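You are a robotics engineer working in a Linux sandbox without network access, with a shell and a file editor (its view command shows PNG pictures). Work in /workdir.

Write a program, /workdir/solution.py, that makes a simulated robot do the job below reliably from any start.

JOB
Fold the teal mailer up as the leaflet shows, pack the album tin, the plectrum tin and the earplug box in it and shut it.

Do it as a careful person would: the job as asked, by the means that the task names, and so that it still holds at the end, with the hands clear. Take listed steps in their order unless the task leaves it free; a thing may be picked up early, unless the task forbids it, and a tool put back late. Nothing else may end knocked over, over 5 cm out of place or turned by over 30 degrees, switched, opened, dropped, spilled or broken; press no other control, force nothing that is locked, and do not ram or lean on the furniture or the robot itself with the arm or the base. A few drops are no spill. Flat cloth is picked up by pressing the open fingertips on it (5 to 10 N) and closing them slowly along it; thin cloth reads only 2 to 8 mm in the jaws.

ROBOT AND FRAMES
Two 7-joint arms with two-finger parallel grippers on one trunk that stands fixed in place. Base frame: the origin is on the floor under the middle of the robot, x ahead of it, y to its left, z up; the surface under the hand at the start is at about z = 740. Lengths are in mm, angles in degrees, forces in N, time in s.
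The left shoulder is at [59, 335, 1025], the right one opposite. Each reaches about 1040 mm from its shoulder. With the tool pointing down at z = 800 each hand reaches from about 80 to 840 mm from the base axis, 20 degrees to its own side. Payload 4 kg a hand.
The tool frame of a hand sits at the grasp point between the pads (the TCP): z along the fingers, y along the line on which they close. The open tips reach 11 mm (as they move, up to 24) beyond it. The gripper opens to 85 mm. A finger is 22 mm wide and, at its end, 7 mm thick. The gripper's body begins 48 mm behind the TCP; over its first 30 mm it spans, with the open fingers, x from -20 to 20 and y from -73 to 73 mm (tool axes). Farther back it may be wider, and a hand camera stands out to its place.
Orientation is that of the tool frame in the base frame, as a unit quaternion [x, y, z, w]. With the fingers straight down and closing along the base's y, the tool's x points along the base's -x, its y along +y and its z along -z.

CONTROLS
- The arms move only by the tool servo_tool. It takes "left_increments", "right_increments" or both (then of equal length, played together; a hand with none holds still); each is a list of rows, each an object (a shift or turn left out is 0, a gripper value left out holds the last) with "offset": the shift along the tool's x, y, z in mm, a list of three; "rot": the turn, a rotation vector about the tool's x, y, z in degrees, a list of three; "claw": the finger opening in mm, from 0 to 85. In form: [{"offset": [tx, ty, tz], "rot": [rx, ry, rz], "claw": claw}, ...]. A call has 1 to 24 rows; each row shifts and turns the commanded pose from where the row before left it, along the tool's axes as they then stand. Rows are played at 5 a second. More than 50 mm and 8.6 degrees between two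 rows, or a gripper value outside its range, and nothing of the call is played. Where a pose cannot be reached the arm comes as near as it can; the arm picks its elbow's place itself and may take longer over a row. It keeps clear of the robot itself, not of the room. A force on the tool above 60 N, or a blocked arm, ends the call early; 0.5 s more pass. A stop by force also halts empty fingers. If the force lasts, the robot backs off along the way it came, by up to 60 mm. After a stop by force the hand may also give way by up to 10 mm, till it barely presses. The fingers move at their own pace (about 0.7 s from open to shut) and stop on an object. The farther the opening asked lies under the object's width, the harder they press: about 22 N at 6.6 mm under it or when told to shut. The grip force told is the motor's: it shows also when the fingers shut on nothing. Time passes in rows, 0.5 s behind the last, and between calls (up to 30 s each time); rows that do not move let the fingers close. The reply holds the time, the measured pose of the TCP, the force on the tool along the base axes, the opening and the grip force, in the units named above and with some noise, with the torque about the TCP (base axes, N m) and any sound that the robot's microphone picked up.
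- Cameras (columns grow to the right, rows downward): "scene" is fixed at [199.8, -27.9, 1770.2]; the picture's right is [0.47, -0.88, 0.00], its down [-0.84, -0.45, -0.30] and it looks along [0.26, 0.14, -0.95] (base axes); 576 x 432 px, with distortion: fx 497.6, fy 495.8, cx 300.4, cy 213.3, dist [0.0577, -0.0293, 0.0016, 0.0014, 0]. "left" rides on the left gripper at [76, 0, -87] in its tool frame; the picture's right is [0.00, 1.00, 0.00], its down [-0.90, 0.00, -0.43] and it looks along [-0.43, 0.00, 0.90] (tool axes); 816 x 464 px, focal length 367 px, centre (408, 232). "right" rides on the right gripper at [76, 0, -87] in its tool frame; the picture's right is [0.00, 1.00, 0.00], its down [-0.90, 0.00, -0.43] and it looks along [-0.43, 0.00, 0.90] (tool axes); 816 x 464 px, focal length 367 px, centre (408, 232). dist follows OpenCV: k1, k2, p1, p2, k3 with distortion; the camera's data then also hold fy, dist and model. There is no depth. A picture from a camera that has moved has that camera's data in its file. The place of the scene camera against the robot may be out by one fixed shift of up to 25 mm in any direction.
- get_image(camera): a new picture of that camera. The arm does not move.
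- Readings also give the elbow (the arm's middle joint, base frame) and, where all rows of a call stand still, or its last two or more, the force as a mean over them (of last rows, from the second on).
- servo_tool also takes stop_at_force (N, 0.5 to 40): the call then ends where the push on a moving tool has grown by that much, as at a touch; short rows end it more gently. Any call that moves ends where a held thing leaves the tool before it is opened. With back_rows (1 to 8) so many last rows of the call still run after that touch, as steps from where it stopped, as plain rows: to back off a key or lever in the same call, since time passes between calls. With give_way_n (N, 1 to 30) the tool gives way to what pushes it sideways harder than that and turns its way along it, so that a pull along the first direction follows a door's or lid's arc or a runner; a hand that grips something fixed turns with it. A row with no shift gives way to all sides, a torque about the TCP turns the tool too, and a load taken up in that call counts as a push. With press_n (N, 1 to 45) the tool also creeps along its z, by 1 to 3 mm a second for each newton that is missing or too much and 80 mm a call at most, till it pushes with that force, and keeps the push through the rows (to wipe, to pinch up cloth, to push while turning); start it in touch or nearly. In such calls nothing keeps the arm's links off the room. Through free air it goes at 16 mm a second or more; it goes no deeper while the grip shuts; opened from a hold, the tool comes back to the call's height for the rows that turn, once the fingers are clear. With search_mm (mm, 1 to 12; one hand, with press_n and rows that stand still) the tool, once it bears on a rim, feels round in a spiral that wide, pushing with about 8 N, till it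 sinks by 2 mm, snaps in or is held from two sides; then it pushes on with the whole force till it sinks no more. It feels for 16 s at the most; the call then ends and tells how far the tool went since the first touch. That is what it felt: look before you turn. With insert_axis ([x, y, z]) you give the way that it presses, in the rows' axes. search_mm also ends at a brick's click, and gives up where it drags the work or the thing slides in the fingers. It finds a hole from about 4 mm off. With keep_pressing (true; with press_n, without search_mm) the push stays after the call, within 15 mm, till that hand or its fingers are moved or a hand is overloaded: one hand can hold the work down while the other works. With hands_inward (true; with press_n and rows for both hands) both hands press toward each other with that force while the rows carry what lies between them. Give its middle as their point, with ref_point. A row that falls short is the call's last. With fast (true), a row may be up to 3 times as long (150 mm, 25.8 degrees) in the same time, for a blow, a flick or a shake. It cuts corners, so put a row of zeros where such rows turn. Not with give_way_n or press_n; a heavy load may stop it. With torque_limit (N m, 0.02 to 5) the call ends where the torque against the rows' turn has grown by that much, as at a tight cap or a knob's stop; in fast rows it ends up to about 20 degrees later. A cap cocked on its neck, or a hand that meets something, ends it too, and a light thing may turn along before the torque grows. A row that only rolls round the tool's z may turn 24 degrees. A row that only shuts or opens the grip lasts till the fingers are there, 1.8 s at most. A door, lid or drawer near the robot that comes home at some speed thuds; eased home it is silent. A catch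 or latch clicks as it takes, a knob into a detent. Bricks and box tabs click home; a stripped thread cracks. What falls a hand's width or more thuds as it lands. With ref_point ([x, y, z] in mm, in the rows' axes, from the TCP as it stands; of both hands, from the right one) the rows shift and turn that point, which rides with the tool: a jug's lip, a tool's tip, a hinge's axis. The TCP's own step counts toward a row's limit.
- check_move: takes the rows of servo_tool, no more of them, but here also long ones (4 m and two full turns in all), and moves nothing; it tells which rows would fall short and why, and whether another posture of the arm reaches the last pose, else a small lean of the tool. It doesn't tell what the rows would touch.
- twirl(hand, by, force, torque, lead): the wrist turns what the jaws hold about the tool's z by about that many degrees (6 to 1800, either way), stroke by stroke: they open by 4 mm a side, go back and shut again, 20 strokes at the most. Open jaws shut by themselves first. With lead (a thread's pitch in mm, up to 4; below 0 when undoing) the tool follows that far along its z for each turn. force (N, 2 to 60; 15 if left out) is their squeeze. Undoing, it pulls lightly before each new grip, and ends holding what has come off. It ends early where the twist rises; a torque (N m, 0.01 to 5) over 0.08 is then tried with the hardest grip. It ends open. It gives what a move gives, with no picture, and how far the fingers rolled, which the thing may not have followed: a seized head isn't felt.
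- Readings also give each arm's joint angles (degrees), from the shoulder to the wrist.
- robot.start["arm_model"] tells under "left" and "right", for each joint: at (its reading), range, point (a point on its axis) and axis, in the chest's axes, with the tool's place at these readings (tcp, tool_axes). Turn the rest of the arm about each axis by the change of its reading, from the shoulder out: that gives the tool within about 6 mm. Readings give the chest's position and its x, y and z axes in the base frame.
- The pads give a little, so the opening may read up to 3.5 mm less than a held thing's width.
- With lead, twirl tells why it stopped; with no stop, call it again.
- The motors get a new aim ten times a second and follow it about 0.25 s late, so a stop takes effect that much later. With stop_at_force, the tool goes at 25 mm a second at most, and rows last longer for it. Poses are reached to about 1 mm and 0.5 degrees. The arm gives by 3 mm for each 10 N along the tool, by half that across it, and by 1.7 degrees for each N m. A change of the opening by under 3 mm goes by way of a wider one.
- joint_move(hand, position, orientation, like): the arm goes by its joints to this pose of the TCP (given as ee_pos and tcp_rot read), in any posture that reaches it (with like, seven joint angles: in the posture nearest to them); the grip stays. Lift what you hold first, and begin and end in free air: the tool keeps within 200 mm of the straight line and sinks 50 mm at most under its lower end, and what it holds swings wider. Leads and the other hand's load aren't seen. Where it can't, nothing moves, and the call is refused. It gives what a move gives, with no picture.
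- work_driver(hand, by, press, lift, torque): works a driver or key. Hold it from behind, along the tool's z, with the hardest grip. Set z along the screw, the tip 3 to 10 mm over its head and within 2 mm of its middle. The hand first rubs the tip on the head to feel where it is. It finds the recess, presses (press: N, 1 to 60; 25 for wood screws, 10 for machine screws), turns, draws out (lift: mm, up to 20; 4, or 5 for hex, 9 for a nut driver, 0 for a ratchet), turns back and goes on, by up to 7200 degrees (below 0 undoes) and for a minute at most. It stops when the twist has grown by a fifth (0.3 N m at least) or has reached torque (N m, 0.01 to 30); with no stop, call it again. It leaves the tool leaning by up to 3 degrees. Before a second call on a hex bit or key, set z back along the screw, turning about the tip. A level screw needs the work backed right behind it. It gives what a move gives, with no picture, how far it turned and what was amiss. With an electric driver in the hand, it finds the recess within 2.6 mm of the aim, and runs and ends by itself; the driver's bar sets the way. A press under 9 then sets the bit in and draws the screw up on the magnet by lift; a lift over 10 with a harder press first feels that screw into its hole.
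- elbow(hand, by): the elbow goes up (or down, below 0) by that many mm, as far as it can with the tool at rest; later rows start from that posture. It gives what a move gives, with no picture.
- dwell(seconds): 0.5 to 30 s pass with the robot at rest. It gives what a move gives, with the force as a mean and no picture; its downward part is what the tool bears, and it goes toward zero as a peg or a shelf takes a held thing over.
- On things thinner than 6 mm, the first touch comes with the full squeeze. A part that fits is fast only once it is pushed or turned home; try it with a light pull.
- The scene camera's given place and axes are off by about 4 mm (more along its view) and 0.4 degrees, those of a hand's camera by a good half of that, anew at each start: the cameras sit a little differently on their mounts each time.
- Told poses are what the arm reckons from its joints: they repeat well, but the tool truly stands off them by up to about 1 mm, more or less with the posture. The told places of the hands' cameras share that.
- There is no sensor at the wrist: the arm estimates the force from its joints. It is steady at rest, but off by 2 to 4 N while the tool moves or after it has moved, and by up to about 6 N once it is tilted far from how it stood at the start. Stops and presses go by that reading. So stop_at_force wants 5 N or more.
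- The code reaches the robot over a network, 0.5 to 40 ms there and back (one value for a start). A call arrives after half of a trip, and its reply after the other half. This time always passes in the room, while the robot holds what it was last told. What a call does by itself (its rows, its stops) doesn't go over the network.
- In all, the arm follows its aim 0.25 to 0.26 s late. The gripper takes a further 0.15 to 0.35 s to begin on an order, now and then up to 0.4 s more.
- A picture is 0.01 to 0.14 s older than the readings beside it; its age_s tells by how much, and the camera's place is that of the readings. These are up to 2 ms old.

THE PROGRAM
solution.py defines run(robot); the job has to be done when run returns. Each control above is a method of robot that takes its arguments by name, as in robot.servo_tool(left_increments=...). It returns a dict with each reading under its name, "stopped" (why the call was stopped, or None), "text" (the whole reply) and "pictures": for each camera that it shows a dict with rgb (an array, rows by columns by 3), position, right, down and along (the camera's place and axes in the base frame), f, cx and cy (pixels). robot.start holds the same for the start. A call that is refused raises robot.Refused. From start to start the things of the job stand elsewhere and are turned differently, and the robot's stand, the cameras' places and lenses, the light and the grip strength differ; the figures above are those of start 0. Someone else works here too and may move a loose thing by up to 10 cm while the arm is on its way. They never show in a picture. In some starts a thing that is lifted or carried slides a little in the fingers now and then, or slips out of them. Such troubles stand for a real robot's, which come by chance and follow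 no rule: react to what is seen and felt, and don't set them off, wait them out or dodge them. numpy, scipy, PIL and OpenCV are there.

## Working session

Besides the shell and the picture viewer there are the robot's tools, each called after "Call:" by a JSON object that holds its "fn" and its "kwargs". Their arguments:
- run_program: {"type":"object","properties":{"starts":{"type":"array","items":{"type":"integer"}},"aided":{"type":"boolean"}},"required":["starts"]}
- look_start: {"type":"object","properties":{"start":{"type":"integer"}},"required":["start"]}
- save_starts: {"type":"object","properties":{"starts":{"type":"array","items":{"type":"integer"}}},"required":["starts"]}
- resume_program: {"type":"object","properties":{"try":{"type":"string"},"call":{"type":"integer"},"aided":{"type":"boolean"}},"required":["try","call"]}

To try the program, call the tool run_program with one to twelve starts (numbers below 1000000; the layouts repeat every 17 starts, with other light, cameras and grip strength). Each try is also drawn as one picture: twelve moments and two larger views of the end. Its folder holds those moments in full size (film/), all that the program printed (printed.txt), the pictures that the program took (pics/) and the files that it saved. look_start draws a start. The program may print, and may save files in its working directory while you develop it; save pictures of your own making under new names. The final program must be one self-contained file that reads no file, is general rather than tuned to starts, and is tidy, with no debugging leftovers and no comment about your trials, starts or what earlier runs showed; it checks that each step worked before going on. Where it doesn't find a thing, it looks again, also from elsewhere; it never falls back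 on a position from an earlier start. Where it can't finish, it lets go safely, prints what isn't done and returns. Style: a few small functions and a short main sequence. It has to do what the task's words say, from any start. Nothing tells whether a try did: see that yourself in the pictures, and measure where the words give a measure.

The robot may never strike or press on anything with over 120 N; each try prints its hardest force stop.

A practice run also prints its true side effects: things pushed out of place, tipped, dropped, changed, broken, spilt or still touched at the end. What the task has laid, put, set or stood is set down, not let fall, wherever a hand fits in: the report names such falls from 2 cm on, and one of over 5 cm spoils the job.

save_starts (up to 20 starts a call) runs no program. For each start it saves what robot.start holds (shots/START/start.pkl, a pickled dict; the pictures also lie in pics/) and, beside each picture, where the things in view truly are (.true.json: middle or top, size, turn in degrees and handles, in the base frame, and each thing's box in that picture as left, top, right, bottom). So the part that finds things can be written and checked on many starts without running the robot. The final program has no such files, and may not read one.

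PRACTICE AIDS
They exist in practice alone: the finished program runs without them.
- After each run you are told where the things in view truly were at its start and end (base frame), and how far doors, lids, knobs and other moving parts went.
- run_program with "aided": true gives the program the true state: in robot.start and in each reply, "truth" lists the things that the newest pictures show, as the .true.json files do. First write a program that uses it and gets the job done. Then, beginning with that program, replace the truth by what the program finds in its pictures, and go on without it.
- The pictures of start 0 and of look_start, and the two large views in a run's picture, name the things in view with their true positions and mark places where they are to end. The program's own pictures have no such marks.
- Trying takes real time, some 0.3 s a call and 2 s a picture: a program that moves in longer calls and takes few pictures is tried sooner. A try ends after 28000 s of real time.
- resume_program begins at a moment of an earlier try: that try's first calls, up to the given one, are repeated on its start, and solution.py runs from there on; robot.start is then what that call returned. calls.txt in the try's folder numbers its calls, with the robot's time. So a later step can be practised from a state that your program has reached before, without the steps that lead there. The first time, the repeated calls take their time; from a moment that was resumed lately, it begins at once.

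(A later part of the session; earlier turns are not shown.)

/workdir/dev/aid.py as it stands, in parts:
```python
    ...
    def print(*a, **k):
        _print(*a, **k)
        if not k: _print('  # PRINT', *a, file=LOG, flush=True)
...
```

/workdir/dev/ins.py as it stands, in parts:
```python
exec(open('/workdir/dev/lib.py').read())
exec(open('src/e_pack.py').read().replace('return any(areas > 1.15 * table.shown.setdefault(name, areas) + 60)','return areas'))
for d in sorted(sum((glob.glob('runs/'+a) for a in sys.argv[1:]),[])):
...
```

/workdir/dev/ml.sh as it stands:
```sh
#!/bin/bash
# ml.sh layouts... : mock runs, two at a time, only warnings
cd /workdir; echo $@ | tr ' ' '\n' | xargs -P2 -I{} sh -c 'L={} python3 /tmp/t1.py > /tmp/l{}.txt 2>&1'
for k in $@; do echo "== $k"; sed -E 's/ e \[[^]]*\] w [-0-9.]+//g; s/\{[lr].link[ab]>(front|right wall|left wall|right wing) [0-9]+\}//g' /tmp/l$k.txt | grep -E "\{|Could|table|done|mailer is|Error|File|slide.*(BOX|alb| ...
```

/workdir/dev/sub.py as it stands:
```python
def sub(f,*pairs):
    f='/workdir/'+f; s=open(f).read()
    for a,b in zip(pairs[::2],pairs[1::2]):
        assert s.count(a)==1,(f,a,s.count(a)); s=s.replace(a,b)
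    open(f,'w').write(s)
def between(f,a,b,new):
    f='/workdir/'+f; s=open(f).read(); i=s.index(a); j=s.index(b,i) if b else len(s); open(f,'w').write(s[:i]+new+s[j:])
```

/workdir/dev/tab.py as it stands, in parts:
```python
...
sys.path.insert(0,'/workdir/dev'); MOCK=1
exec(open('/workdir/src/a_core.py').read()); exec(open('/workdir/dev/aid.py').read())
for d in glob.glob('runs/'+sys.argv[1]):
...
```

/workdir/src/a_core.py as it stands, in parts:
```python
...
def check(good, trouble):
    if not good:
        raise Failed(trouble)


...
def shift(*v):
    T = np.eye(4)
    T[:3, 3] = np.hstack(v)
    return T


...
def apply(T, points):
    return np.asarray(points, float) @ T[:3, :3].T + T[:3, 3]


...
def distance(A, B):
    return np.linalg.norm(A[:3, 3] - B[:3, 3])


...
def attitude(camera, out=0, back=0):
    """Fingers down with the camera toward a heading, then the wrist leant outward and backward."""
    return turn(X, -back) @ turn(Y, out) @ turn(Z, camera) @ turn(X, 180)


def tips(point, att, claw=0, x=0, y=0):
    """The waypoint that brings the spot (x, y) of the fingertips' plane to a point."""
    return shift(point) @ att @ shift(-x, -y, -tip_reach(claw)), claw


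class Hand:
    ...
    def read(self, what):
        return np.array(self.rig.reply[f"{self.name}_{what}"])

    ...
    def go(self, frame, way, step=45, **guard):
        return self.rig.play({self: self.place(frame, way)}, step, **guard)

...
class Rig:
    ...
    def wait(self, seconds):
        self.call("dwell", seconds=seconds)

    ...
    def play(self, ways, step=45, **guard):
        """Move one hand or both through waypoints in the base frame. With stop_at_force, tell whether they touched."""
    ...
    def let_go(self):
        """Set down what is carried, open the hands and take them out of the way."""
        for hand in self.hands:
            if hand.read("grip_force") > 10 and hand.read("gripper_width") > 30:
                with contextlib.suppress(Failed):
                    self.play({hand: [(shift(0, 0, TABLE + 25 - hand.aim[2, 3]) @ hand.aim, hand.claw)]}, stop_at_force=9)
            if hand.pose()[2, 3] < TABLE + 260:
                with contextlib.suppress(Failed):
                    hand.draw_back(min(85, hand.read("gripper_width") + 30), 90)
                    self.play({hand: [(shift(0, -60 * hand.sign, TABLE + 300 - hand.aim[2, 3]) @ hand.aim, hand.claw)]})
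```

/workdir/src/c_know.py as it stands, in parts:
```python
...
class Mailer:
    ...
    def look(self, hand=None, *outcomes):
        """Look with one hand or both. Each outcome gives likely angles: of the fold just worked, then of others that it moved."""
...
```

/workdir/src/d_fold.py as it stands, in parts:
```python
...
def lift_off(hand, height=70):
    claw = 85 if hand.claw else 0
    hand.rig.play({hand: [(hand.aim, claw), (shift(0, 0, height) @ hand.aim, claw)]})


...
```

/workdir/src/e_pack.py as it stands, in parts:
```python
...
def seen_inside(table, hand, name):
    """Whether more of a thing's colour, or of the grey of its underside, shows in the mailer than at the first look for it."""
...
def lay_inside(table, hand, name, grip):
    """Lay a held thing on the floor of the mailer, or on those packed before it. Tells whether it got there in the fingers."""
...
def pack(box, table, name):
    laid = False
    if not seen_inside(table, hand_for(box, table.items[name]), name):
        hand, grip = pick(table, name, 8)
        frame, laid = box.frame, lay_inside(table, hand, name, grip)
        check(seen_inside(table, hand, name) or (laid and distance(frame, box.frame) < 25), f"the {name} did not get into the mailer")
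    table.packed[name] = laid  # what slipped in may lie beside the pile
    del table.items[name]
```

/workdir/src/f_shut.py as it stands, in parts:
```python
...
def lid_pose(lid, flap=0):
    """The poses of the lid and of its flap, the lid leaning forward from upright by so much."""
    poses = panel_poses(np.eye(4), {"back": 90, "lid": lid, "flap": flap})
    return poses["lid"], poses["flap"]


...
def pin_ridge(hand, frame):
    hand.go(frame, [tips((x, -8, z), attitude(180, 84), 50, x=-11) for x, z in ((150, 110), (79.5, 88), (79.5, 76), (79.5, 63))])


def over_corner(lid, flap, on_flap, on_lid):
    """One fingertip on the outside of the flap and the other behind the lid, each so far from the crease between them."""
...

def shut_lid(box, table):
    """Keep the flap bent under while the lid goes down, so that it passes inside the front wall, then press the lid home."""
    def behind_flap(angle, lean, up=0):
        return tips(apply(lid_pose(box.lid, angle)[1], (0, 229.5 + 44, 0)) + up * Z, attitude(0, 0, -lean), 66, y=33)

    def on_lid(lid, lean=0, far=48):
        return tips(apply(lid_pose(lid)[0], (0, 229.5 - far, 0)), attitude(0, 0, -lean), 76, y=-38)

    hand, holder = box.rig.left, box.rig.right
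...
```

```bash
cd /workdir && python3 - <<'E'
exec(open('dev/sub.py').read())
sub('src/a_core.py','hand.read("grip_force") > 10 and hand.read("gripper_width") > 30','hand.read("grip_force") > 8 and 30 < hand.read("gripper_width") < 55')
sub('src/e_pack.py','''        frame, laid = box.frame, lay_inside(table, hand, name, grip)
        check(seen_inside(table, hand, name) or (laid and distance(frame, box.frame) < 25), f"the {name} did not get into the mailer")
''','''        aimed_at = box.frame
        laid = lay_inside(table, hand, name, grip)
        seen = seen_inside(table, hand, name)
        check(seen or (laid and distance(aimed_at, box.frame) < 25), f"the {name} did not get into the mailer")
''')
s=open('src/f_shut.py').read(); s=s[:s.index('def shut_lid')]+'''def tuck_flap(box, hand):
    """Keep the flap bent under while the lid goes down, so that it passes inside the front wall. Tells whether it did."""
    def behind_flap(angle, lean, up=0):
        att = attitude(0, 0, -lean - max(box.lid, 0) / 2)
        return tips(apply(lid_pose(box.lid, angle)[1], (0, 229.5 + 44, 0)) + up * Z, att, 66, y=33)

    hand.go(box.frame, [behind_flap(box["flap"] - 15, 0, up) for up in (45, 0)])
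    way = [behind_flap(angle, lean) for angle, lean in ((70, -4), (90, -8), (106, -12))]
    lids = (-20, 20, 40, 50, 60, 66, 72)
    stages = ((108, 44, 16), (112, 44, 22), (115, 44, 30), (116, 42, 35), (116, 38, 41), (115, 31, 45), (111, 22, 48))
    for lid in (box.lid, box.lid, *(lid for lid in (0, *lids[1:]) if lid > box.lid)):
        way.append(over_corner(lid, *(np.interp(lid, lids, values) for values in zip(*stages))))
    return not hand.go(box.frame, way + [on_lid(73, 4)] * 2, step=10, stop_at_force=18)


def shut_lid(box, table):
    hand, holder = box.rig.left, box.rig.right
    pin_ridge(holder, box.frame)
    box.look(hand)
    hand.go(box.frame, [(shift(150, 0, 290) @ attitude(camera), 66) for camera in (120, 10)])
    if box.lid >= 70:
        hand.go(box.frame, [(shift(0, 0, 40) @ on_lid(70)[0], 76)])
    if box.lid >= 70 or tuck_flap(box, hand):
        hand.go(box.frame, [on_lid(lid) for lid in (82, 88, 97)], step=10, stop_at_force=18)
        box.rig.wait(8)
    box.rig.play({hand: [(shift(0, 0, z) @ hand.aim, 76) for z in (4, 10, 30)]}, step=15)
    hand.go(box.frame, [(shift(x, 0, 280) @ attitude(camera), 76) for x, camera in ((0, 0), (150, 120))])
    lift_off(holder)
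    box.look(holder, {"lid": 91, "flap": 88}, {"lid": 70, "flap": 106}, {"lid": 28, "flap": 67})
    check(box.lid > 84 and box["flap"] > 80, "the lid does not stay shut")
'''
s=s.replace('def tuck_flap','''def on_lid(lid, lean=0):
    return tips(apply(lid_pose(lid)[0], (0, 229.5 - 48, 0)), attitude(0, 0, -lean), 76, y=-38)


def tuck_flap''')
open('src/f_shut.py','w').write(s)
E
dev/ml.sh 7 3 | grep -v "lim left j[56]" | cut -c1-150 | tail -50
```

```text
== 7
  # table 270.0 -425.0 [[375.0, -30.0], [480.0, 0.0]] mounts [0.0 0.0 0.0 0.0 0.0 0.0 0.0 0.0 0.0 0.0 0.0 0.0] []
26 48s slide L [140.1 65.6 -0.0] R [-136.4 -65.6 -0.0] BOX [440.3 -33.9 -21.1 0.0]
30 61s slide L [-135.6 69.4 -0.0] R [140.2 -69.1 -0.0] BOX [376.8 -29.6 -88.1 0.0]
58 134s pry R [0.7 -137.8 7.4] front=11 {!near l.camera r.knucklea 0}
71 169s fold_ear R [55.0 -25.5 15.9] BOX [470.3 1.8 -93.0 0.0] front=82 Rfe=143 {!lim right j4 142}
118 284s fold_ear BOX [475.3 0.6 -92.9 0.0] back=77 {l.folla>left front ear 1} {l.knucklea>left front ear 1}
119 285s fold_ear L [-161.9 15.8 45.5] BOX [473.0 1.7 -92.2 0.0] back=80 Lbe=79 {l.folla>left front ear 2}
145 337s raise_side L [-37.1 -2.0 67.3] BOX [480.0 1.7 -92.1 0.6] Lfe=89 Lbe=89 Lwall=90 Ltop=75 Linner=32  {!near l.camera r.backbox 0}
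146 339s raise_side  {!near l.camera r.backbox 8}
147 341s raise_side L [-233.6 -1.1 173.5] back=80 Lfe=81 Lbe=79 Lwall=47 Ltop=38 Linner=12  {!near l.camera r.backbox 8}
164 383s pick L [-401.0 -141.0 32.1] {!lim left j4 138}
165 384s pick L [-401.1 -140.8 8.2] {!lim left j4 139}
166 385s pick L [-401.1 -140.1 3.5] {!lim left j4 139}
167 387s pick L [-401.1 -140.1 73.4] alb [360.0 410.0 77.8] {!lim left j4 137}
203 468s crease_flap L [-37.5 34.6 172.6] back=78 lid=10 flap=96 {!lim left j7 168}
The mailer is folded, packed and shut.
== 3
  # table 200.0 -450.0 [[335.0, -50.0], [480.0, 0.0]] mounts [0.0 0.0 0.0 0.0 0.0 0.0 0.0 0.0 0.0 0.0 0.0 0.0] []
26 51s slide L [-140.2 61.2 -0.0] R [140.2 -74.3 -0.0] BOX [342.0 -49.3 -88.1 0.0] {!lim right j4 142}
27 53s slide L [-144.2 66.3 100.0] R [145.1 -80.3 100.0] {!lim right j4 140}
30 62s pin_floor L [-31.5 -19.9 6.3] {!lim left j4 140}
40 86s lift_off L [-29.2 -17.2 63.0] BOX [338.7 -48.9 -89.0 1.1] back=39 lid=6 {!lim left j4 140}
42 92s _look L [-261.9 -127.7 282.2] {!lim left j4 137}
67 159s fold_ear R [55.0 -25.5 15.9] BOX [470.0 1.7 -93.0 0.0] front=82 Rfe=143 {!lim right j4 142}
114 273s fold_ear BOX [475.0 0.5 -92.9 0.0] back=77 {l.folla>left front ear 1} {l.knucklea>left front ear 1}
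115 275s fold_ear L [-161.9 15.9 45.5] BOX [472.7 1.5 -92.2 0.0] back=80 Lbe=79 {l.folla>left front ear 2}
141 326s raise_side L [-37.1 -2.0 67.3] BOX [479.7 1.5 -92.1 0.6] Lfe=89 Lbe=89 Lwall=90 Ltop=75 Linner=31  {!near l.camera r.backbox 8}
142 328s raise_side  {!near l.camera r.backbox 8}
143 331s raise_side L [-233.6 -1.2 173.5] back=80 Lfe=81 Lbe=79 Lwall=47 Ltop=38 Linner=12  {!near l.camera r.backbox 8}
199 457s crease_flap L [-37.5 34.6 172.6] back=78 lid=10 flap=96 {!lim left j7 167}
The mailer is folded, packed and shut.
```

```bash
cd /workdir && cat src/*.py > solution.py && python3 -c "import ast;ast.parse(open('solution.py').read());print('ok')" && wc -l solution.py && grep -n "open(\|truth\|pickle\|log(" solution.py | head
```

```text
ok
1238 solution.py
295:        self.tone = np.log((rgb + 15) / (np.median(rgb[1::3, 1::3][self.gain < 0], axis=0) + 15))
```

```bash
cd /workdir && sed -n 1,420p solution.py
```

```text
"""Fold the teal mailer, pack the three things in it and shut it.

Most poses are given in the mailer's frame: the origin lies on the table under the middle of its
floor, X runs to the right side wall, Y to the back wall and lid, Z up. Moves are written for the
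right hand and mirrored for the left one. Lengths are in mm, angles in degrees.
"""
import contextlib
import itertools
import re

import cv2
import numpy as np
from scipy.spatial import ConvexHull
from scipy.spatial.distance import cdist
from scipy.spatial.transform import Rotation

X, Y, Z = np.eye(3)
TABLE = 740.0
CARD = 2.6


class Failed(Exception):
    """A step did not work."""


def check(good, trouble):
    if not good:
        raise Failed(trouble)


# ---------------------------------------------------------------- geometry

def shift(*v):
    T = np.eye(4)
    T[:3, 3] = np.hstack(v)
    return T


def turn(axis, deg, about=(0, 0, 0)):
    T = np.eye(4)
    T[:3, :3] = cv2.Rodrigues(np.radians(deg) * np.asarray(axis, float))[0]
    T[:3, 3] = about - T[:3, :3] @ about
    return T


def apply(T, points):
    return np.asarray(points, float) @ T[:3, :3].T + T[:3, 3]


def heading(T):
    return np.degrees(np.arctan2(T[1, 0], T[0, 0]))


def wrap(deg, period=360):
    return (deg + period / 2) % period - period / 2


def unit(vectors):
    return vectors / (np.linalg.norm(vectors, axis=-1, keepdims=True) + 1e-9)


def distance(A, B):
    return np.linalg.norm(A[:3, 3] - B[:3, 3])


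def on_table(x, y, yaw, height=0):
    return shift(x, y, TABLE + height) @ turn(Z, yaw)


# ---------------------------------------------------------------- the blank

def make_panels():
    """name: (parent, point on the crease, crease axis, outline), all as the blank lies flat."""
    def whole(half):
        return half + [(-x, y) for x, y in half[::-1]]

    ear = [(80, 57), (124, 57), (129, 62), (129, 106.5), (104.5, 120), (80, 122)]
    panels = {
        "floor": (None, (0, 0), X, whole([(83.3, -54), (83.3, 54)])),
        "front": ("floor", (0, -54), -X, whole([(80, -124), (80, -54)])),
        "back": ("floor", (0, 54), X, whole([(80, 54), (80, 125)])),
        "lid": ("back", (0, 125), X, whole([(72.1, 125), (72.1, 229.5)])),
        "flap": ("lid", (0, 229.5), X, whole([(67, 229.5), (67, 274), (64.5, 284), (57.5, 291), (48, 293.5)])),
    }
    sides = {
        "front ear": ("front", 80, [(x, -y) for x, y in ear[::-1]]),
        "back ear": ("back", 80, ear),
        "wing": ("lid", 72.1, [(72.1, 127.3), (84, 129.5), (100, 138), (117, 152), (133, 171), (133, 200.5), (72.1, 222)]),
        "wall": ("floor", 83.3, [(83.3, -54.5), (154.3, -54.5), (154.3, 54.5), (83.3, 54.5)]),
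        "top": ("wall", 154.3, [(154.3, -51), (161.2, -51), (161.2, 51), (154.3, 51)]),
        "inner": ("top", 161.2, [(161.2, -51), (229, -47.7), (229, 47.7), (161.2, 51)]),
    }
    for side, sign in (("right", 1), ("left", -1)):
        for name, (parent, crease, outline) in sides.items():
            parent = f"{side} {parent}" if parent in sides else parent
            outline = [(sign * x, y) for x, y in outline[::sign]]
            panels[f"{side} {name}"] = (parent, (sign * crease, 0), -sign * Y, outline)
    return panels


PANELS = make_panels()


def panel_poses(frame, folds):
    poses = {None: frame}
    for name, (parent, point, axis, _) in PANELS.items():
        poses[name] = poses[parent] @ turn(axis, folds.get(name, 0), (*point, CARD / 2))
    return poses


# ---------------------------------------------------------------- hands

def tip_reach(claw):
    """How far the fingertips stand beyond the TCP at this opening."""
    return np.sqrt(57.5 ** 2 - (claw / 2 - 5.5) ** 2) - 33.3


def attitude(camera, out=0, back=0):
    """Fingers down with the camera toward a heading, then the wrist leant outward and backward."""
    return turn(X, -back) @ turn(Y, out) @ turn(Z, camera) @ turn(X, 180)


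def tips(point, att, claw=0, x=0, y=0):
    """The waypoint that brings the spot (x, y) of the fingertips' plane to a point."""
    return shift(point) @ att @ shift(-x, -y, -tip_reach(claw)), claw


class Hand:
    """One arm, with the pose that it was last told."""

    def __init__(self, rig, name):
        self.rig, self.name = rig, name
        self.sign = 1 if name == "right" else -1
        self.shoulder = np.array([59, -335 * self.sign])
        self.aim, self.claw = self.pose(), 85

    def read(self, what):
        return np.array(self.rig.reply[f"{self.name}_{what}"])

    def pose(self):
        T = shift(self.read("ee_pos"))
        T[:3, :3] = Rotation.from_quat(self.read("tcp_rot")).as_matrix()
        return T

    def mirrored(self, T):
        return np.diag([self.sign, 1, 1, 1]) @ T @ np.diag([1, self.sign, 1, 1])

    def place(self, frame, way):
        """Right-hand waypoints in a frame, as this hand's waypoints in the base frame."""
        return [(frame @ self.mirrored(T), claw) for T, claw in way]

    def steps(self, way, step):
        """Waypoints cut into steps that fit one row each."""
        poses, (start, opening) = [], (self.aim, self.claw)
        for goal, claw in way:
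            travel = goal[:3, 3] - start[:3, 3]
            swing = Rotation.from_matrix(start[:3, :3].T @ goal[:3, :3]).as_rotvec(degrees=True)
            count = int(max(np.linalg.norm(travel) / step, np.linalg.norm(swing) / 8.5)) + 1
            for part in np.arange(1, count + 1) / count:
                poses.append((shift(travel * part) @ start @ turn(swing, part), opening + (claw - opening) * part))
            start, opening = goal, claw
        return poses

    def row(self, goal, claw):
        change = np.linalg.inv(self.aim) @ goal
        self.aim = goal
        if abs(claw - self.claw) > 3:  # the gripper makes a smaller change by way of a wider opening
            self.claw = claw if claw > 3 else 0
        swing = Rotation.from_matrix(change[:3, :3]).as_rotvec(degrees=True)
        return {"offset": change[:3, 3].tolist(), "rot": swing.tolist(), "claw": float(np.clip(claw, 0, 85))}

    def go(self, frame, way, step=45, **guard):
        return self.rig.play({self: self.place(frame, way)}, step, **guard)

    def draw_back(self, claw=50, far=130):
        """Stop pressing, open and come away along the fingers."""
        rest = self.pose()
        self.rig.play({self: [(rest, self.claw)] + [(rest, claw)] * 4 + [(rest @ shift(0, 0, -far), claw)]})


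class Rig:
    """The robot and its latest readings."""

    def __init__(self, robot):
        self.robot, self.reply, self.clicks = robot, robot.start, 0
        self.left, self.right = self.hands = Hand(self, "left"), Hand(self, "right")
        self.left.other, self.right.other = self.right, self.left

    def call(self, control, **arguments):
        try:
            self.reply = {**self.reply, **getattr(self.robot, control)(**arguments)}
        except self.robot.Refused as refusal:
            self.resync()
            raise Failed(str(refusal)) from refusal
        self.clicks += self.reply["text"].count("click")
        return self.reply

    def wait(self, seconds):
        self.call("dwell", seconds=seconds)

    def resync(self):
        for hand in self.hands:
            hand.aim = hand.pose()

    def play(self, ways, step=45, **guard):
        """Move one hand or both through waypoints in the base frame. With stop_at_force, tell whether they touched."""
        steps = {hand: hand.steps(way, step) for hand, way in ways.items()}
        count = max(map(len, steps.values()), default=0)
        for first in range(0, count, 24):
            rows = {f"{hand.name}_increments": [hand.row(*poses[min(i, len(poses) - 1)])
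                                                for i in range(first, min(first + 24, count))]
                    for hand, poses in steps.items()}
            reply = self.call("servo_tool", **rows, **guard)
            if "left the tool" in (reply["stopped"] or ""):  # also told where the fingers only let go of card
                done = first + int(re.search(r"\d+|$", reply["stopped"])[0] or 1) - 1
                holds = {hand: [(hand.aim, hand.claw)] for hand in self.hands if hand not in steps}
                self.resync()
                self.play(holds)
                return self.play({hand: poses[min(done, len(poses) - 1):] for hand, poses in steps.items()}, step, **guard)
            if reply["stopped"] or "out of reach" in reply["text"]:
                self.resync()
                if guard and reply["stopped"]:
                    return True
                raise Failed(reply["stopped"] or "a pose was out of reach")
        return False

    def view(self, hand):
        return View(hand.name, self.call("get_image", camera=hand.name)["pictures"][hand.name])

    def views(self, poses):
        """Take the open hands up and over to these poses, and a picture with each."""
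        def way(hand, goal):
            return [(shift(0, 0, max(0, TABLE + 130 - hand.aim[2, 3])) @ hand.aim, hand.claw), (goal, 85), (goal, 85)]

        ways = {hand: way(hand, goal) for hand, goal in poses.items()
                if hand.claw < 80 or abs((hand.aim - goal) * (200, 200, 200, 1)).max() > 20}
        if ways:
            self.play(ways)
        return [self.view(hand) for hand in poses]

    def park(self, *hands):
        self.play({hand: [(shift(440, -330 * hand.sign, 1050) @ attitude(180), 85)] for hand in hands})

    def get_ready(self):
        """Bring both arms into the posture that all moves begin from."""
        for hand in self.hands:
            goal = shift(460, -260 * hand.sign, 1050) @ attitude(180)
            self.call("joint_move", hand=hand.name, position=goal[:3, 3].tolist(), like=[-10, 25, -38, 82, 15, 78, 150],
                      orientation=Rotation.from_matrix(goal[:3, :3]).as_quat().tolist())
            hand.aim = goal

    def let_go(self):
        """Set down what is carried, open the hands and take them out of the way."""
        for hand in self.hands:
            if hand.read("grip_force") > 8 and 30 < hand.read("gripper_width") < 55:
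                with contextlib.suppress(Failed):
                    self.play({hand: [(shift(0, 0, TABLE + 25 - hand.aim[2, 3]) @ hand.aim, hand.claw)]}, stop_at_force=9)
            if hand.pose()[2, 3] < TABLE + 260:
                with contextlib.suppress(Failed):
                    hand.draw_back(min(85, hand.read("gripper_width") + 30), 90)
                    self.play({hand: [(shift(0, -60 * hand.sign, TABLE + 300 - hand.aim[2, 3]) @ hand.aim, hand.claw)]})


# ---------------------------------------------------------------- seeing the mailer

# A state is a dict of the mailer's place, the angle of each fold and the error of each camera's mount.
PLACE = ("x", "y", "yaw")
FOLDS = tuple(PANELS)[1:]
TEAL, SHADOW = (-0.9, -0.2, -0.2), (-0.2, -0.2, -0.2)
MOUNTS = {(hand, i): slack for hand in ("left", "right") for i, slack in enumerate((2, 2, 2, 0.25, 0.25, 0.25))}


def frame_of(state):
    return on_table(*(state[key] for key in PLACE))


def place_of(frame):
    return dict(zip(PLACE, (*frame[:2, 3], heading(frame))))


class View:
    """A picture from a hand's camera."""

    def __init__(self, name, picture):
        self.name, self.told = name, shift(picture["position"])
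        self.told[:3, :3] = np.transpose([picture[axis] for axis in ("right", "down", "along")])
        self.focal, self.centre = picture["f"], (picture["cx"] - 0.5, picture["cy"] - 0.5)
        rgb = cv2.GaussianBlur(np.asarray(picture["rgb"], np.float32), (0, 0), 0.6)
        rows, columns = np.indices(rgb.shape[:2])
        aside = abs(columns - picture["cx"])
        self.clear = np.float32((aside < 108) | (rows < 272 + 0.55 * np.maximum(aside - 175, 0)))  # of the open fingers
        self.green = rgb[..., 1] - rgb[..., 0]
        self.teal = self.green / (rgb[..., 1] + rgb[..., 0] + 12)
        self.gain = (np.where(self.teal > 0.18, 1, -1.0 * (rgb[..., 1] > 45)) * self.clear)[1::3, 1::3]
        self.tone = np.log((rgb + 15) / (np.median(rgb[1::3, 1::3][self.gain < 0], axis=0) + 15))
        self.only_teal = np.float32((self.teal[..., None] > 0.18) * TEAL)
        self.without_teal = np.where(self.teal[..., None] > 0.12, np.float32(SHADOW), self.tone)

    def from_base(self, state):
        error = [state[self.name, i] for i in range(6)]
        return np.linalg.inv(self.told @ shift(error[:3]) @ turn(error[3:], 1))

    def panels(self, state):
        return panel_poses(self.from_base(state) @ frame_of(state), state)

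    def pixels(self, points):
        return np.float32(points[..., :2] / np.maximum(points[..., 2:], 20) * self.focal + self.centre)

    def sample(self, layer, points):
        return cv2.remap(layer, self.pixels(points), None, cv2.INTER_LINEAR)


def make_slab(name):
    """A panel's bounding planes, which of them are teal (the cut edges are not) and short strokes along its edges."""
    corners = np.array([(x, y, 0) for x, y in PANELS[name][3]])
    planes, teal, strokes = [(0, 0, 1, -CARD), (0, 0, -1, 0)], [True, True], []
    for start, end in zip(corners, np.roll(corners, -1, axis=0)):
        along, count = unit(end - start), int(np.linalg.norm(end - start) / 5)
        out = np.cross(along, Z)
        beyond = ((start + end) / 2 + out / 2)[:2]
        planes.append((*out, -out @ start))
        teal.append(any(cv2.pointPolygonTest(np.float32(panel[3]), beyond, False) > 0 for panel in PANELS.values()))
        strokes += [(p + z * Z, p + z * Z + along) for p in np.linspace(start, end, count + 2)[1:-1] for z in (0, CARD)]
    return corners + CARD / 2 * Z, np.array(planes), np.array(teal), np.array(strokes)


CORNERS, PLANES, PRINTED, STROKES = (dict(zip(PANELS, part)) for part in zip(*map(make_slab, PANELS)))
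OWNER = np.repeat(np.arange(len(PANELS)), [len(STROKES[name]) for name in PANELS])


def strokes_at(poses):
    return np.concatenate([apply(poses[name], STROKES[name]) for name in PANELS]).swapaxes(0, 1)


def cast(poses, rays):
    """The panel that each ray from the camera meets first, and whether it is teal there."""
    depth, panel, teal = np.full(len(rays), np.inf), np.full(len(rays), -1), np.zeros(len(rays), bool)
    for index, name in enumerate(PANELS):
        planes = PLANES[name] @ np.linalg.inv(poses[name])
        speed = planes[:, :3] @ rays.T + 1e-9
        reach = -planes[:, 3:] / speed
        enter, leave = np.where(speed < 0, reach, -np.inf), np.where(speed > 0, reach, np.inf)
        hit = enter.max(0) < np.minimum(leave.min(0), depth)
        depth[hit], panel[hit], teal[hit] = enter[:, hit].max(0), index, PRINTED[name][enter[:, hit].argmax(0)]
    return panel, teal


def match_edges(view, state, span):
    """Which strokes should show as a border of the teal, the way across each, and how far off the border is seen."""
    poses = view.panels(state)
    points, ends = strokes_at(poses)
    across = unit(np.cross(ends, points))
    (panel_a, teal_a), (panel_b, teal_b) = cast(poses, points - across), cast(poses, points + across)
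    across *= np.where(teal_a, 1, -1)[:, None]
    offsets = np.arange(-span - 2, span + 2.1, 0.5)
    lines = points[:, None] + offsets[:, None] * across[:, None]
    green, teal, clear = (view.sample(layer, lines) for layer in (view.green, view.teal, view.clear))
    shown = (teal_a != teal_b) & ((panel_a == OWNER) | (panel_b == OWNER)) & (clear.min(1) > 0.9)
    drop = green[:, 1:-5] - green[:, 5:-1]
    border = (drop[:, 1:-1] >= np.maximum(drop[:, :-2], drop[:, 2:]).clip(4)) & (teal[:, 1:-7] - teal[:, 7:-1] > 0.08)
    misses = np.where(border, offsets[4:-4], 1e3)
    return shown, across[shown], np.take_along_axis(misses, abs(misses).argmin(1)[:, None], 1)[shown, 0]


def fit_edges(views, state, slack):
    """The state that best lays the blank's edges on the pictures, and the share of them that is then met."""
    def leverage(view, shown, across):
        now, *nudged = (strokes_at(view.panels(s))[0, shown] for s in (state, *({**state, k: state[k] + 0.01} for k in slack)))
        return np.einsum("kni,ni->nk", nudged - now, across) / 0.01

    stiffness, moved = np.diag(4 / np.array(list(slack.values())) ** 2), np.zeros(len(slack))
    for span in (14, 11, 8, 6, 4, 3):
        matches = [match_edges(view, state, span) for view in views]
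        levers = np.vstack([leverage(view, *match[:2]) for view, match in zip(views, matches)])
        misses, step = np.concatenate([match[2] for match in matches]), np.zeros(len(slack))
        for _ in range(8):
            weighted = levers.T / (1 + ((misses - levers @ step) / (span / 2.5)) ** 2) ** 2
            step = np.linalg.solve(weighted @ levers + stiffness, weighted @ misses - stiffness @ moved)
        state, moved = {**state, **{key: state[key] + by for key, by in zip(slack, step)}}, moved + step
    return state, np.sum(abs(misses) < 2) / (len(misses) + 20)


def merit(views, state):
    """How well the blank's outline covers what is teal in the pictures, and its edges meet the borders of that."""
    total = 0
    for view in views:
        poses, covered = view.panels(state), np.zeros(view.gain.shape, np.uint8)
        for name in PANELS:
            cv2.fillConvexPoly(covered, np.int32((view.pixels(apply(poses[name], CORNERS[name])) - 1) * 16 / 3), 1, shift=4)
        total += view.gain[covered > 0].sum() / 3 + np.interp(abs(match_edges(view, state, 5)[2]), (1, 5), (1, -0.7)).sum()
    return total


def climb(views, state, keys, steps):
    """A rough fit that gets over large errors in some of the state's values."""
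    best = merit(views, state)
    for step, key, way in itertools.product(steps, keys, (1, -1)):
        trial = {**state, key: state[key] + way * step}
        if (key in PLACE or -45 < trial[key] < 115) and (score := merit(views, trial)) > best + 3 + step / 2:
            best, state = score, trial
    return state


# ---------------------------------------------------------------- seeing the table

def top_view(views, state, frame, half, step, layer="tone"):
    """The colours, against the table's own, in a frame's XY plane: columns run along X, rows along Y."""
    ticks = np.arange(-half, half + step / 2, step)
    grid = np.dstack([*np.meshgrid(ticks, ticks), np.zeros((len(ticks),) * 2)])
    tone, weight = 0, 1e-3
    for view in views:
        points = apply(view.from_base(state) @ frame, grid)
        share = cv2.blur(cv2.erode(view.sample(view.clear, points), np.ones((7, 7))), (5, 5))[..., None]
        tone, weight = tone + view.sample(getattr(view, layer), points) * share, weight + share
    return tone / weight


def paint(shapes, half_size, step):
    """A pattern of coloured polygons, laid out like a top view."""
    size = 2 * np.int32(np.divide(half_size, step)) + 1
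```

Call:
{"fn": "run_program", "kwargs": {"starts": [200,201,202,203,204,205,206,207,208,209,210,211], "aided": false}}

```text
start 200: the program ran to its end; ended at 643 s after 291 calls; force stops 0; side effects: none; picture: runs/048_start200/film.png
truly, at the start (base frame, mm): teal mailer middle [473.0, 48.0, 741.0], turned -88.0 degrees; album tin middle [436.0, 395.0, 748.0], turned 75.0 degrees; teal mailer inside top [477.0, 49.0, 743.0], turned -88.0 degrees; plectrum tin middle [600.0, 241.0, 748.0], turned -81.0 degrees; earplug box middle [405.0, -233.0, 748.0], turned -56.0 degrees; teal mailer left inner wall middle [468.0, 244.0, 741.0], turned to 0.0 degrees (shut 90.0, open 0.0); teal mailer left wall top middle [469.0, 206.0, 741.0], turned to 0.0 degrees (shut 90.0, open 0.0); teal mailer left back ear middle [559.0, 155.0, 741.0], turned to 0.0 degrees (shut 90.0, open 0.0); teal mailer left outer wall middle [470.0, 167.0, 741.0], turned to -0.0 degrees (shut 90.0, open 0.0); teal mailer left lid wing middle [648.0, 152.0, 741.0], turned to 0.0 degrees (shut 90.0, open 0.0); teal mailer right wall top middle [478.0, -109.0, 741.0], turned to 0.0 degrees (shut 90.0, open 0.0); teal mailer right inner wall middle [479.0, -148.0, 741.0], turned to 0.0 degrees (shut 90.0, open 0.0); teal mailer right outer wall middle [477.0, -70.0, 741.0], turned to -0.0 degrees (shut 90.0, open 0.0); teal mailer right front ear middle [388.0, -58.0, 741.0], turned to -0.0 degrees (shut 90.0, open 0.0); teal mailer left front ear middle [382.0, 150.0, 741.0], turned to -0.0 degrees (shut 90.0, open 0.0); teal mailer right back ear middle [564.0, -53.0, 741.0], turned to 0.0 degrees (shut 90.0, open 0.0)
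truly, at the end (base frame, mm): teal mailer middle [486.0, 51.0, 741.0], turned -90.0 degrees; album tin middle [490.0, 53.0, 751.0], turned 0.0 degrees; plectrum tin middle [483.0, 52.0, 767.0], turned 180.0 degrees; earplug box middle [490.0, 51.0, 783.0], turned 0.0 degrees; teal mailer right wall top middle [486.0, -29.0, 812.0], turned to 92.0 degrees (shut 90.0, open 0.0); teal mailer right outer wall middle [486.0, -32.0, 777.0], turned to 89.6 degrees (shut 90.0, open 0.0); teal mailer right front ear middle [453.0, -29.0, 777.0], turned to 89.4 degrees (shut 90.0, open 0.0); teal mailer right inner wall middle [486.0, -25.0, 777.0], turned to 87.4 degrees (shut 90.0, open 0.0); teal mailer right lid wing middle [490.0, -19.0, 784.0], turned to 92.8 degrees (shut 90.0, open 0.0); teal mailer left wall top middle [487.0, 132.0, 812.0], turned to 92.4 degrees (shut 90.0, open 0.0); teal mailer left lid wing middle [491.0, 122.0, 784.0], turned to 92.0 degrees (shut 90.0, open 0.0); teal mailer left outer wall middle [487.0, 135.0, 777.0], turned to 89.6 degrees (shut 90.0, open 0.0); teal mailer left inner wall middle [487.0, 128.0, 777.0], turned to 87.1 degrees (shut 90.0, open 0.0); teal mailer left front ear middle [454.0, 132.0, 777.0], turned to 89.5 degrees (shut 90.0, open 0.0); teal mailer lid middle [489.0, 51.0, 810.0], turned to 93.3 degrees (shut 90.0, open 0.0); teal mailer back wall middle [541.0, 51.0, 777.0], turned to 88.9 degrees (shut 90.0, open 0.0)
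truly, parts that move: teal mailer left inner wall turns from 90 (shut) to 0 (open) degrees: 0 at the start, 0 to 109 on the way, 87.1 at the end; teal mailer left wall top turns from 90 (shut) to 0 (open) degrees: 0 at the start, -1 to 97.7 on the way, 92.4 at the end; teal mailer left back ear turns from 90 (shut) to 0 (open) degrees: 0 at the start, -30.1 to 152.6 on the way, 89.5 at the end; teal mailer left outer wall turns from 90 (shut) to 0 (open) degrees: -0 at the start, -1.3 to 90.3 on the way, 89.6 at the end; teal mailer left lid wing turns from 90 (shut) to 0 (open) degrees: 0 at the start, 0 to 159 on the way, 92 at the end; teal mailer right wall top turns from 90 (shut) to 0 (open) degrees: 0 at the start, 0 to 98.3 on the way, 92 at the end; teal mailer right inner wall turns from 90 (shut) to 0 (open) degrees: 0 at the start, 0 to 109.9 on the way, 87.4 at the end; teal mailer right outer wall turns from 90 (shut) to 0 (open) degrees: -0 at the start, -0 to 90.3 on the way, 89.6 at the end
The mailer is folded, packed and shut.

start 201: the program ran to its end; ended at 679 s after 305 calls; force stops 0; side effects: none; picture: runs/048_start201/film.png
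truly, at the start (base frame, mm): teal mailer middle [419.0, 101.0, 741.0], turned -69.0 degrees; album tin middle [312.0, 439.0, 748.0], turned -102.0 degrees; teal mailer inside top [422.0, 103.0, 743.0], turned -69.0 degrees; plectrum tin middle [548.0, 483.0, 748.0], turned -34.0 degrees; earplug box middle [374.0, -169.0, 748.0], turned -41.0 degrees; teal mailer front wall middle [335.0, 69.0, 741.0], turned to 0.0 degrees (shut 90.0, open 0.0); teal mailer right front ear middle [374.0, -27.0, 741.0], turned to -0.0 degrees (shut 90.0, open 0.0); teal mailer right outer wall middle [461.0, -10.0, 741.0], turned to -0.0 degrees (shut 90.0, open 0.0); teal mailer right wall top middle [475.0, -46.0, 741.0], turned to 0.0 degrees (shut 90.0, open 0.0); teal mailer left front ear middle [299.0, 167.0, 741.0], turned to -0.0 degrees (shut 90.0, open 0.0); teal mailer right inner wall middle [489.0, -82.0, 741.0], turned to 0.0 degrees (shut 90.0, open 0.0); teal mailer back wall middle [502.0, 133.0, 741.0], turned to -0.0 degrees (shut 90.0, open 0.0); teal mailer right back ear middle [538.0, 36.0, 741.0], turned to 0.0 degrees (shut 90.0, open 0.0); teal mailer left outer wall middle [376.0, 212.0, 741.0], turned to -0.0 degrees (shut 90.0, open 0.0); teal mailer left lid wing middle [549.0, 257.0, 741.0], turned to 0.0 degrees (shut 90.0, open 0.0); teal mailer left back ear middle [464.0, 230.0, 741.0], turned to 0.0 degrees (shut 90.0, open 0.0)
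truly, at the end (base frame, mm): teal mailer middle [481.0, 102.0, 741.0], turned -90.0 degrees; album tin middle [485.0, 102.0, 751.0], turned 180.0 degrees; earplug box middle [485.0, 101.0, 783.0], turned -1.0 degrees; teal mailer right wall top middle [481.0, 22.0, 812.0], turned to 91.7 degrees (shut 90.0, open 0.0); teal mailer right outer wall middle [481.0, 19.0, 777.0], turned to 89.6 degrees (shut 90.0, open 0.0); teal mailer right front ear middle [448.0, 22.0, 777.0], turned to 89.5 degrees (shut 90.0, open 0.0); teal mailer right inner wall middle [481.0, 26.0, 777.0], turned to 87.7 degrees (shut 90.0, open 0.0); teal mailer left wall top middle [481.0, 183.0, 812.0], turned to 92.2 degrees (shut 90.0, open 0.0); teal mailer right lid wing middle [486.0, 32.0, 784.0], turned to 93.0 degrees (shut 90.0, open 0.0); teal mailer left lid wing middle [486.0, 173.0, 784.0], turned to 93.2 degrees (shut 90.0, open 0.0); teal mailer left outer wall middle [481.0, 186.0, 777.0], turned to 89.6 degrees (shut 90.0, open 0.0); teal mailer left inner wall middle [481.0, 179.0, 777.0], turned to 87.2 degrees (shut 90.0, open 0.0); teal mailer left front ear middle [448.0, 182.0, 777.0], turned to 89.5 degrees (shut 90.0, open 0.0); teal mailer lid middle [484.0, 102.0, 810.0], turned to 94.1 degrees (shut 90.0, open 0.0); key switch middle [437.0, -395.0, 754.0], turned -90.0 degrees; pink knob middle [572.0, -385.0, 748.0], turned 90.0 degrees
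truly, parts that move: teal mailer front wall turns from 90 (shut) to 0 (open) degrees: 0 at the start, 0 to 150.6 on the way, 86 at the end; teal mailer right front ear turns from 90 (shut) to 0 (open) degrees: -0 at the start, -34.9 to 147.5 on the way, 89.5 at the end; teal mailer right outer wall turns from 90 (shut) to 0 (open) degrees: -0 at the start, -0 to 90.4 on the way, 89.6 at the end; teal mailer right wall top turns from 90 (shut) to 0 (open) degrees: 0 at the start, 0 to 99.4 on the way, 91.7 at the end; teal mailer left front ear turns from 90 (shut) to 0 (open) degrees: -0 at the start, -34.9 to 151.9 on the way, 89.5 at the end; teal mailer right inner wall turns from 90 (shut) to 0 (open) degrees: 0 at the start, 0 to 107.7 on the way, 87.7 at the end; teal mailer back wall turns from 90 (shut) to 0 (open) degrees: -0 at the start, -0 to 88.8 on the way, 88.3 at the end; teal mailer right back ear turns from 90 (shut) to 0 (open) degrees: 0 at the start, -26.9 to 154 on the way, 89.5 at the end
Could not pack the plectrum tin: the plectrum tin did not get into the mailer.
The mailer is folded, packed and shut.

start 202: the program ran to its end; ended at 662 s after 294 calls; force stops 0; side effects: none; picture: runs/048_start202/film.png
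truly, at the start (base frame, mm): teal mailer middle [357.0, 23.0, 741.0], turned -118.0 degrees; album tin middle [610.0, 170.0, 748.0], turned -85.0 degrees; teal mailer inside top [361.0, 21.0, 743.0], turned -118.0 degrees; plectrum tin middle [311.0, 308.0, 748.0], turned 51.0 degrees; earplug box middle [395.0, -360.0, 748.0], turned 48.0 degrees; teal mailer left inner wall middle [450.0, 196.0, 741.0], turned to 0.0 degrees (shut 90.0, open 0.0); teal mailer right lid wing middle [467.0, -147.0, 741.0], turned to 0.0 degrees (shut 90.0, open 0.0); teal mailer left wall top middle [432.0, 162.0, 741.0], turned to 0.0 degrees (shut 90.0, open 0.0); teal mailer right back ear middle [386.0, -110.0, 741.0], turned to 0.0 degrees (shut 90.0, open 0.0); teal mailer lid middle [514.0, -61.0, 741.0], turned to -0.0 degrees (shut 90.0, open 0.0); teal mailer back wall middle [437.0, -19.0, 741.0], turned to -0.0 degrees (shut 90.0, open 0.0); teal mailer left outer wall middle [414.0, 128.0, 741.0], turned to -0.0 degrees (shut 90.0, open 0.0); teal mailer right outer wall middle [301.0, -82.0, 741.0], turned to -0.0 degrees (shut 90.0, open 0.0); teal mailer right wall top middle [283.0, -116.0, 741.0], turned to 0.0 degrees (shut 90.0, open 0.0); teal mailer tuck flap middle [588.0, -100.0, 741.0], turned to -0.0 degrees (shut 90.0, open 0.0); teal mailer right inner wall middle [265.0, -150.0, 741.0], turned to 0.0 degrees (shut 90.0, open 0.0)
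truly, at the end (base frame, mm): teal mailer middle [481.0, -2.0, 741.0], turned -90.0 degrees; album tin middle [485.0, -1.0, 751.0], turned -180.0 degrees; earplug box middle [487.0, -3.0, 783.0], turned 180.0 degrees; teal mailer right wall top middle [481.0, -83.0, 813.0], turned to 89.8 degrees (shut 90.0, open 0.0); teal mailer right outer wall middle [481.0, -86.0, 777.0], turned to 89.6 degrees (shut 90.0, open 0.0); teal mailer right inner wall middle [481.0, -79.0, 778.0], turned to 89.6 degrees (shut 90.0, open 0.0); teal mailer right front ear middle [448.0, -82.0, 777.0], turned to 89.4 degrees (shut 90.0, open 0.0); teal mailer right lid wing middle [485.0, -73.0, 784.0], turned to 92.9 degrees (shut 90.0, open 0.0); teal mailer left wall top middle [482.0, 78.0, 812.0], turned to 90.8 degrees (shut 90.0, open 0.0); teal mailer left lid wing middle [486.0, 68.0, 784.0], turned to 92.4 degrees (shut 90.0, open 0.0); teal mailer left outer wall middle [482.0, 81.0, 777.0], turned to 89.6 degrees (shut 90.0, open 0.0); teal mailer left inner wall middle [482.0, 74.0, 777.0], turned to 88.6 degrees (shut 90.0, open 0.0); teal mailer left front ear middle [449.0, 78.0, 777.0], turned to 89.5 degrees (shut 90.0, open 0.0); teal mailer lid middle [484.0, -2.0, 811.0], turned to 92.8 degrees (shut 90.0, open 0.0); teal mailer back wall middle [536.0, -3.0, 777.0], turned to 89.3 degrees (shut 90.0, open 0.0); teal mailer tuck flap middle [431.0, -2.0, 777.0], turned to 86.5 degrees (shut 90.0, open 0.0)
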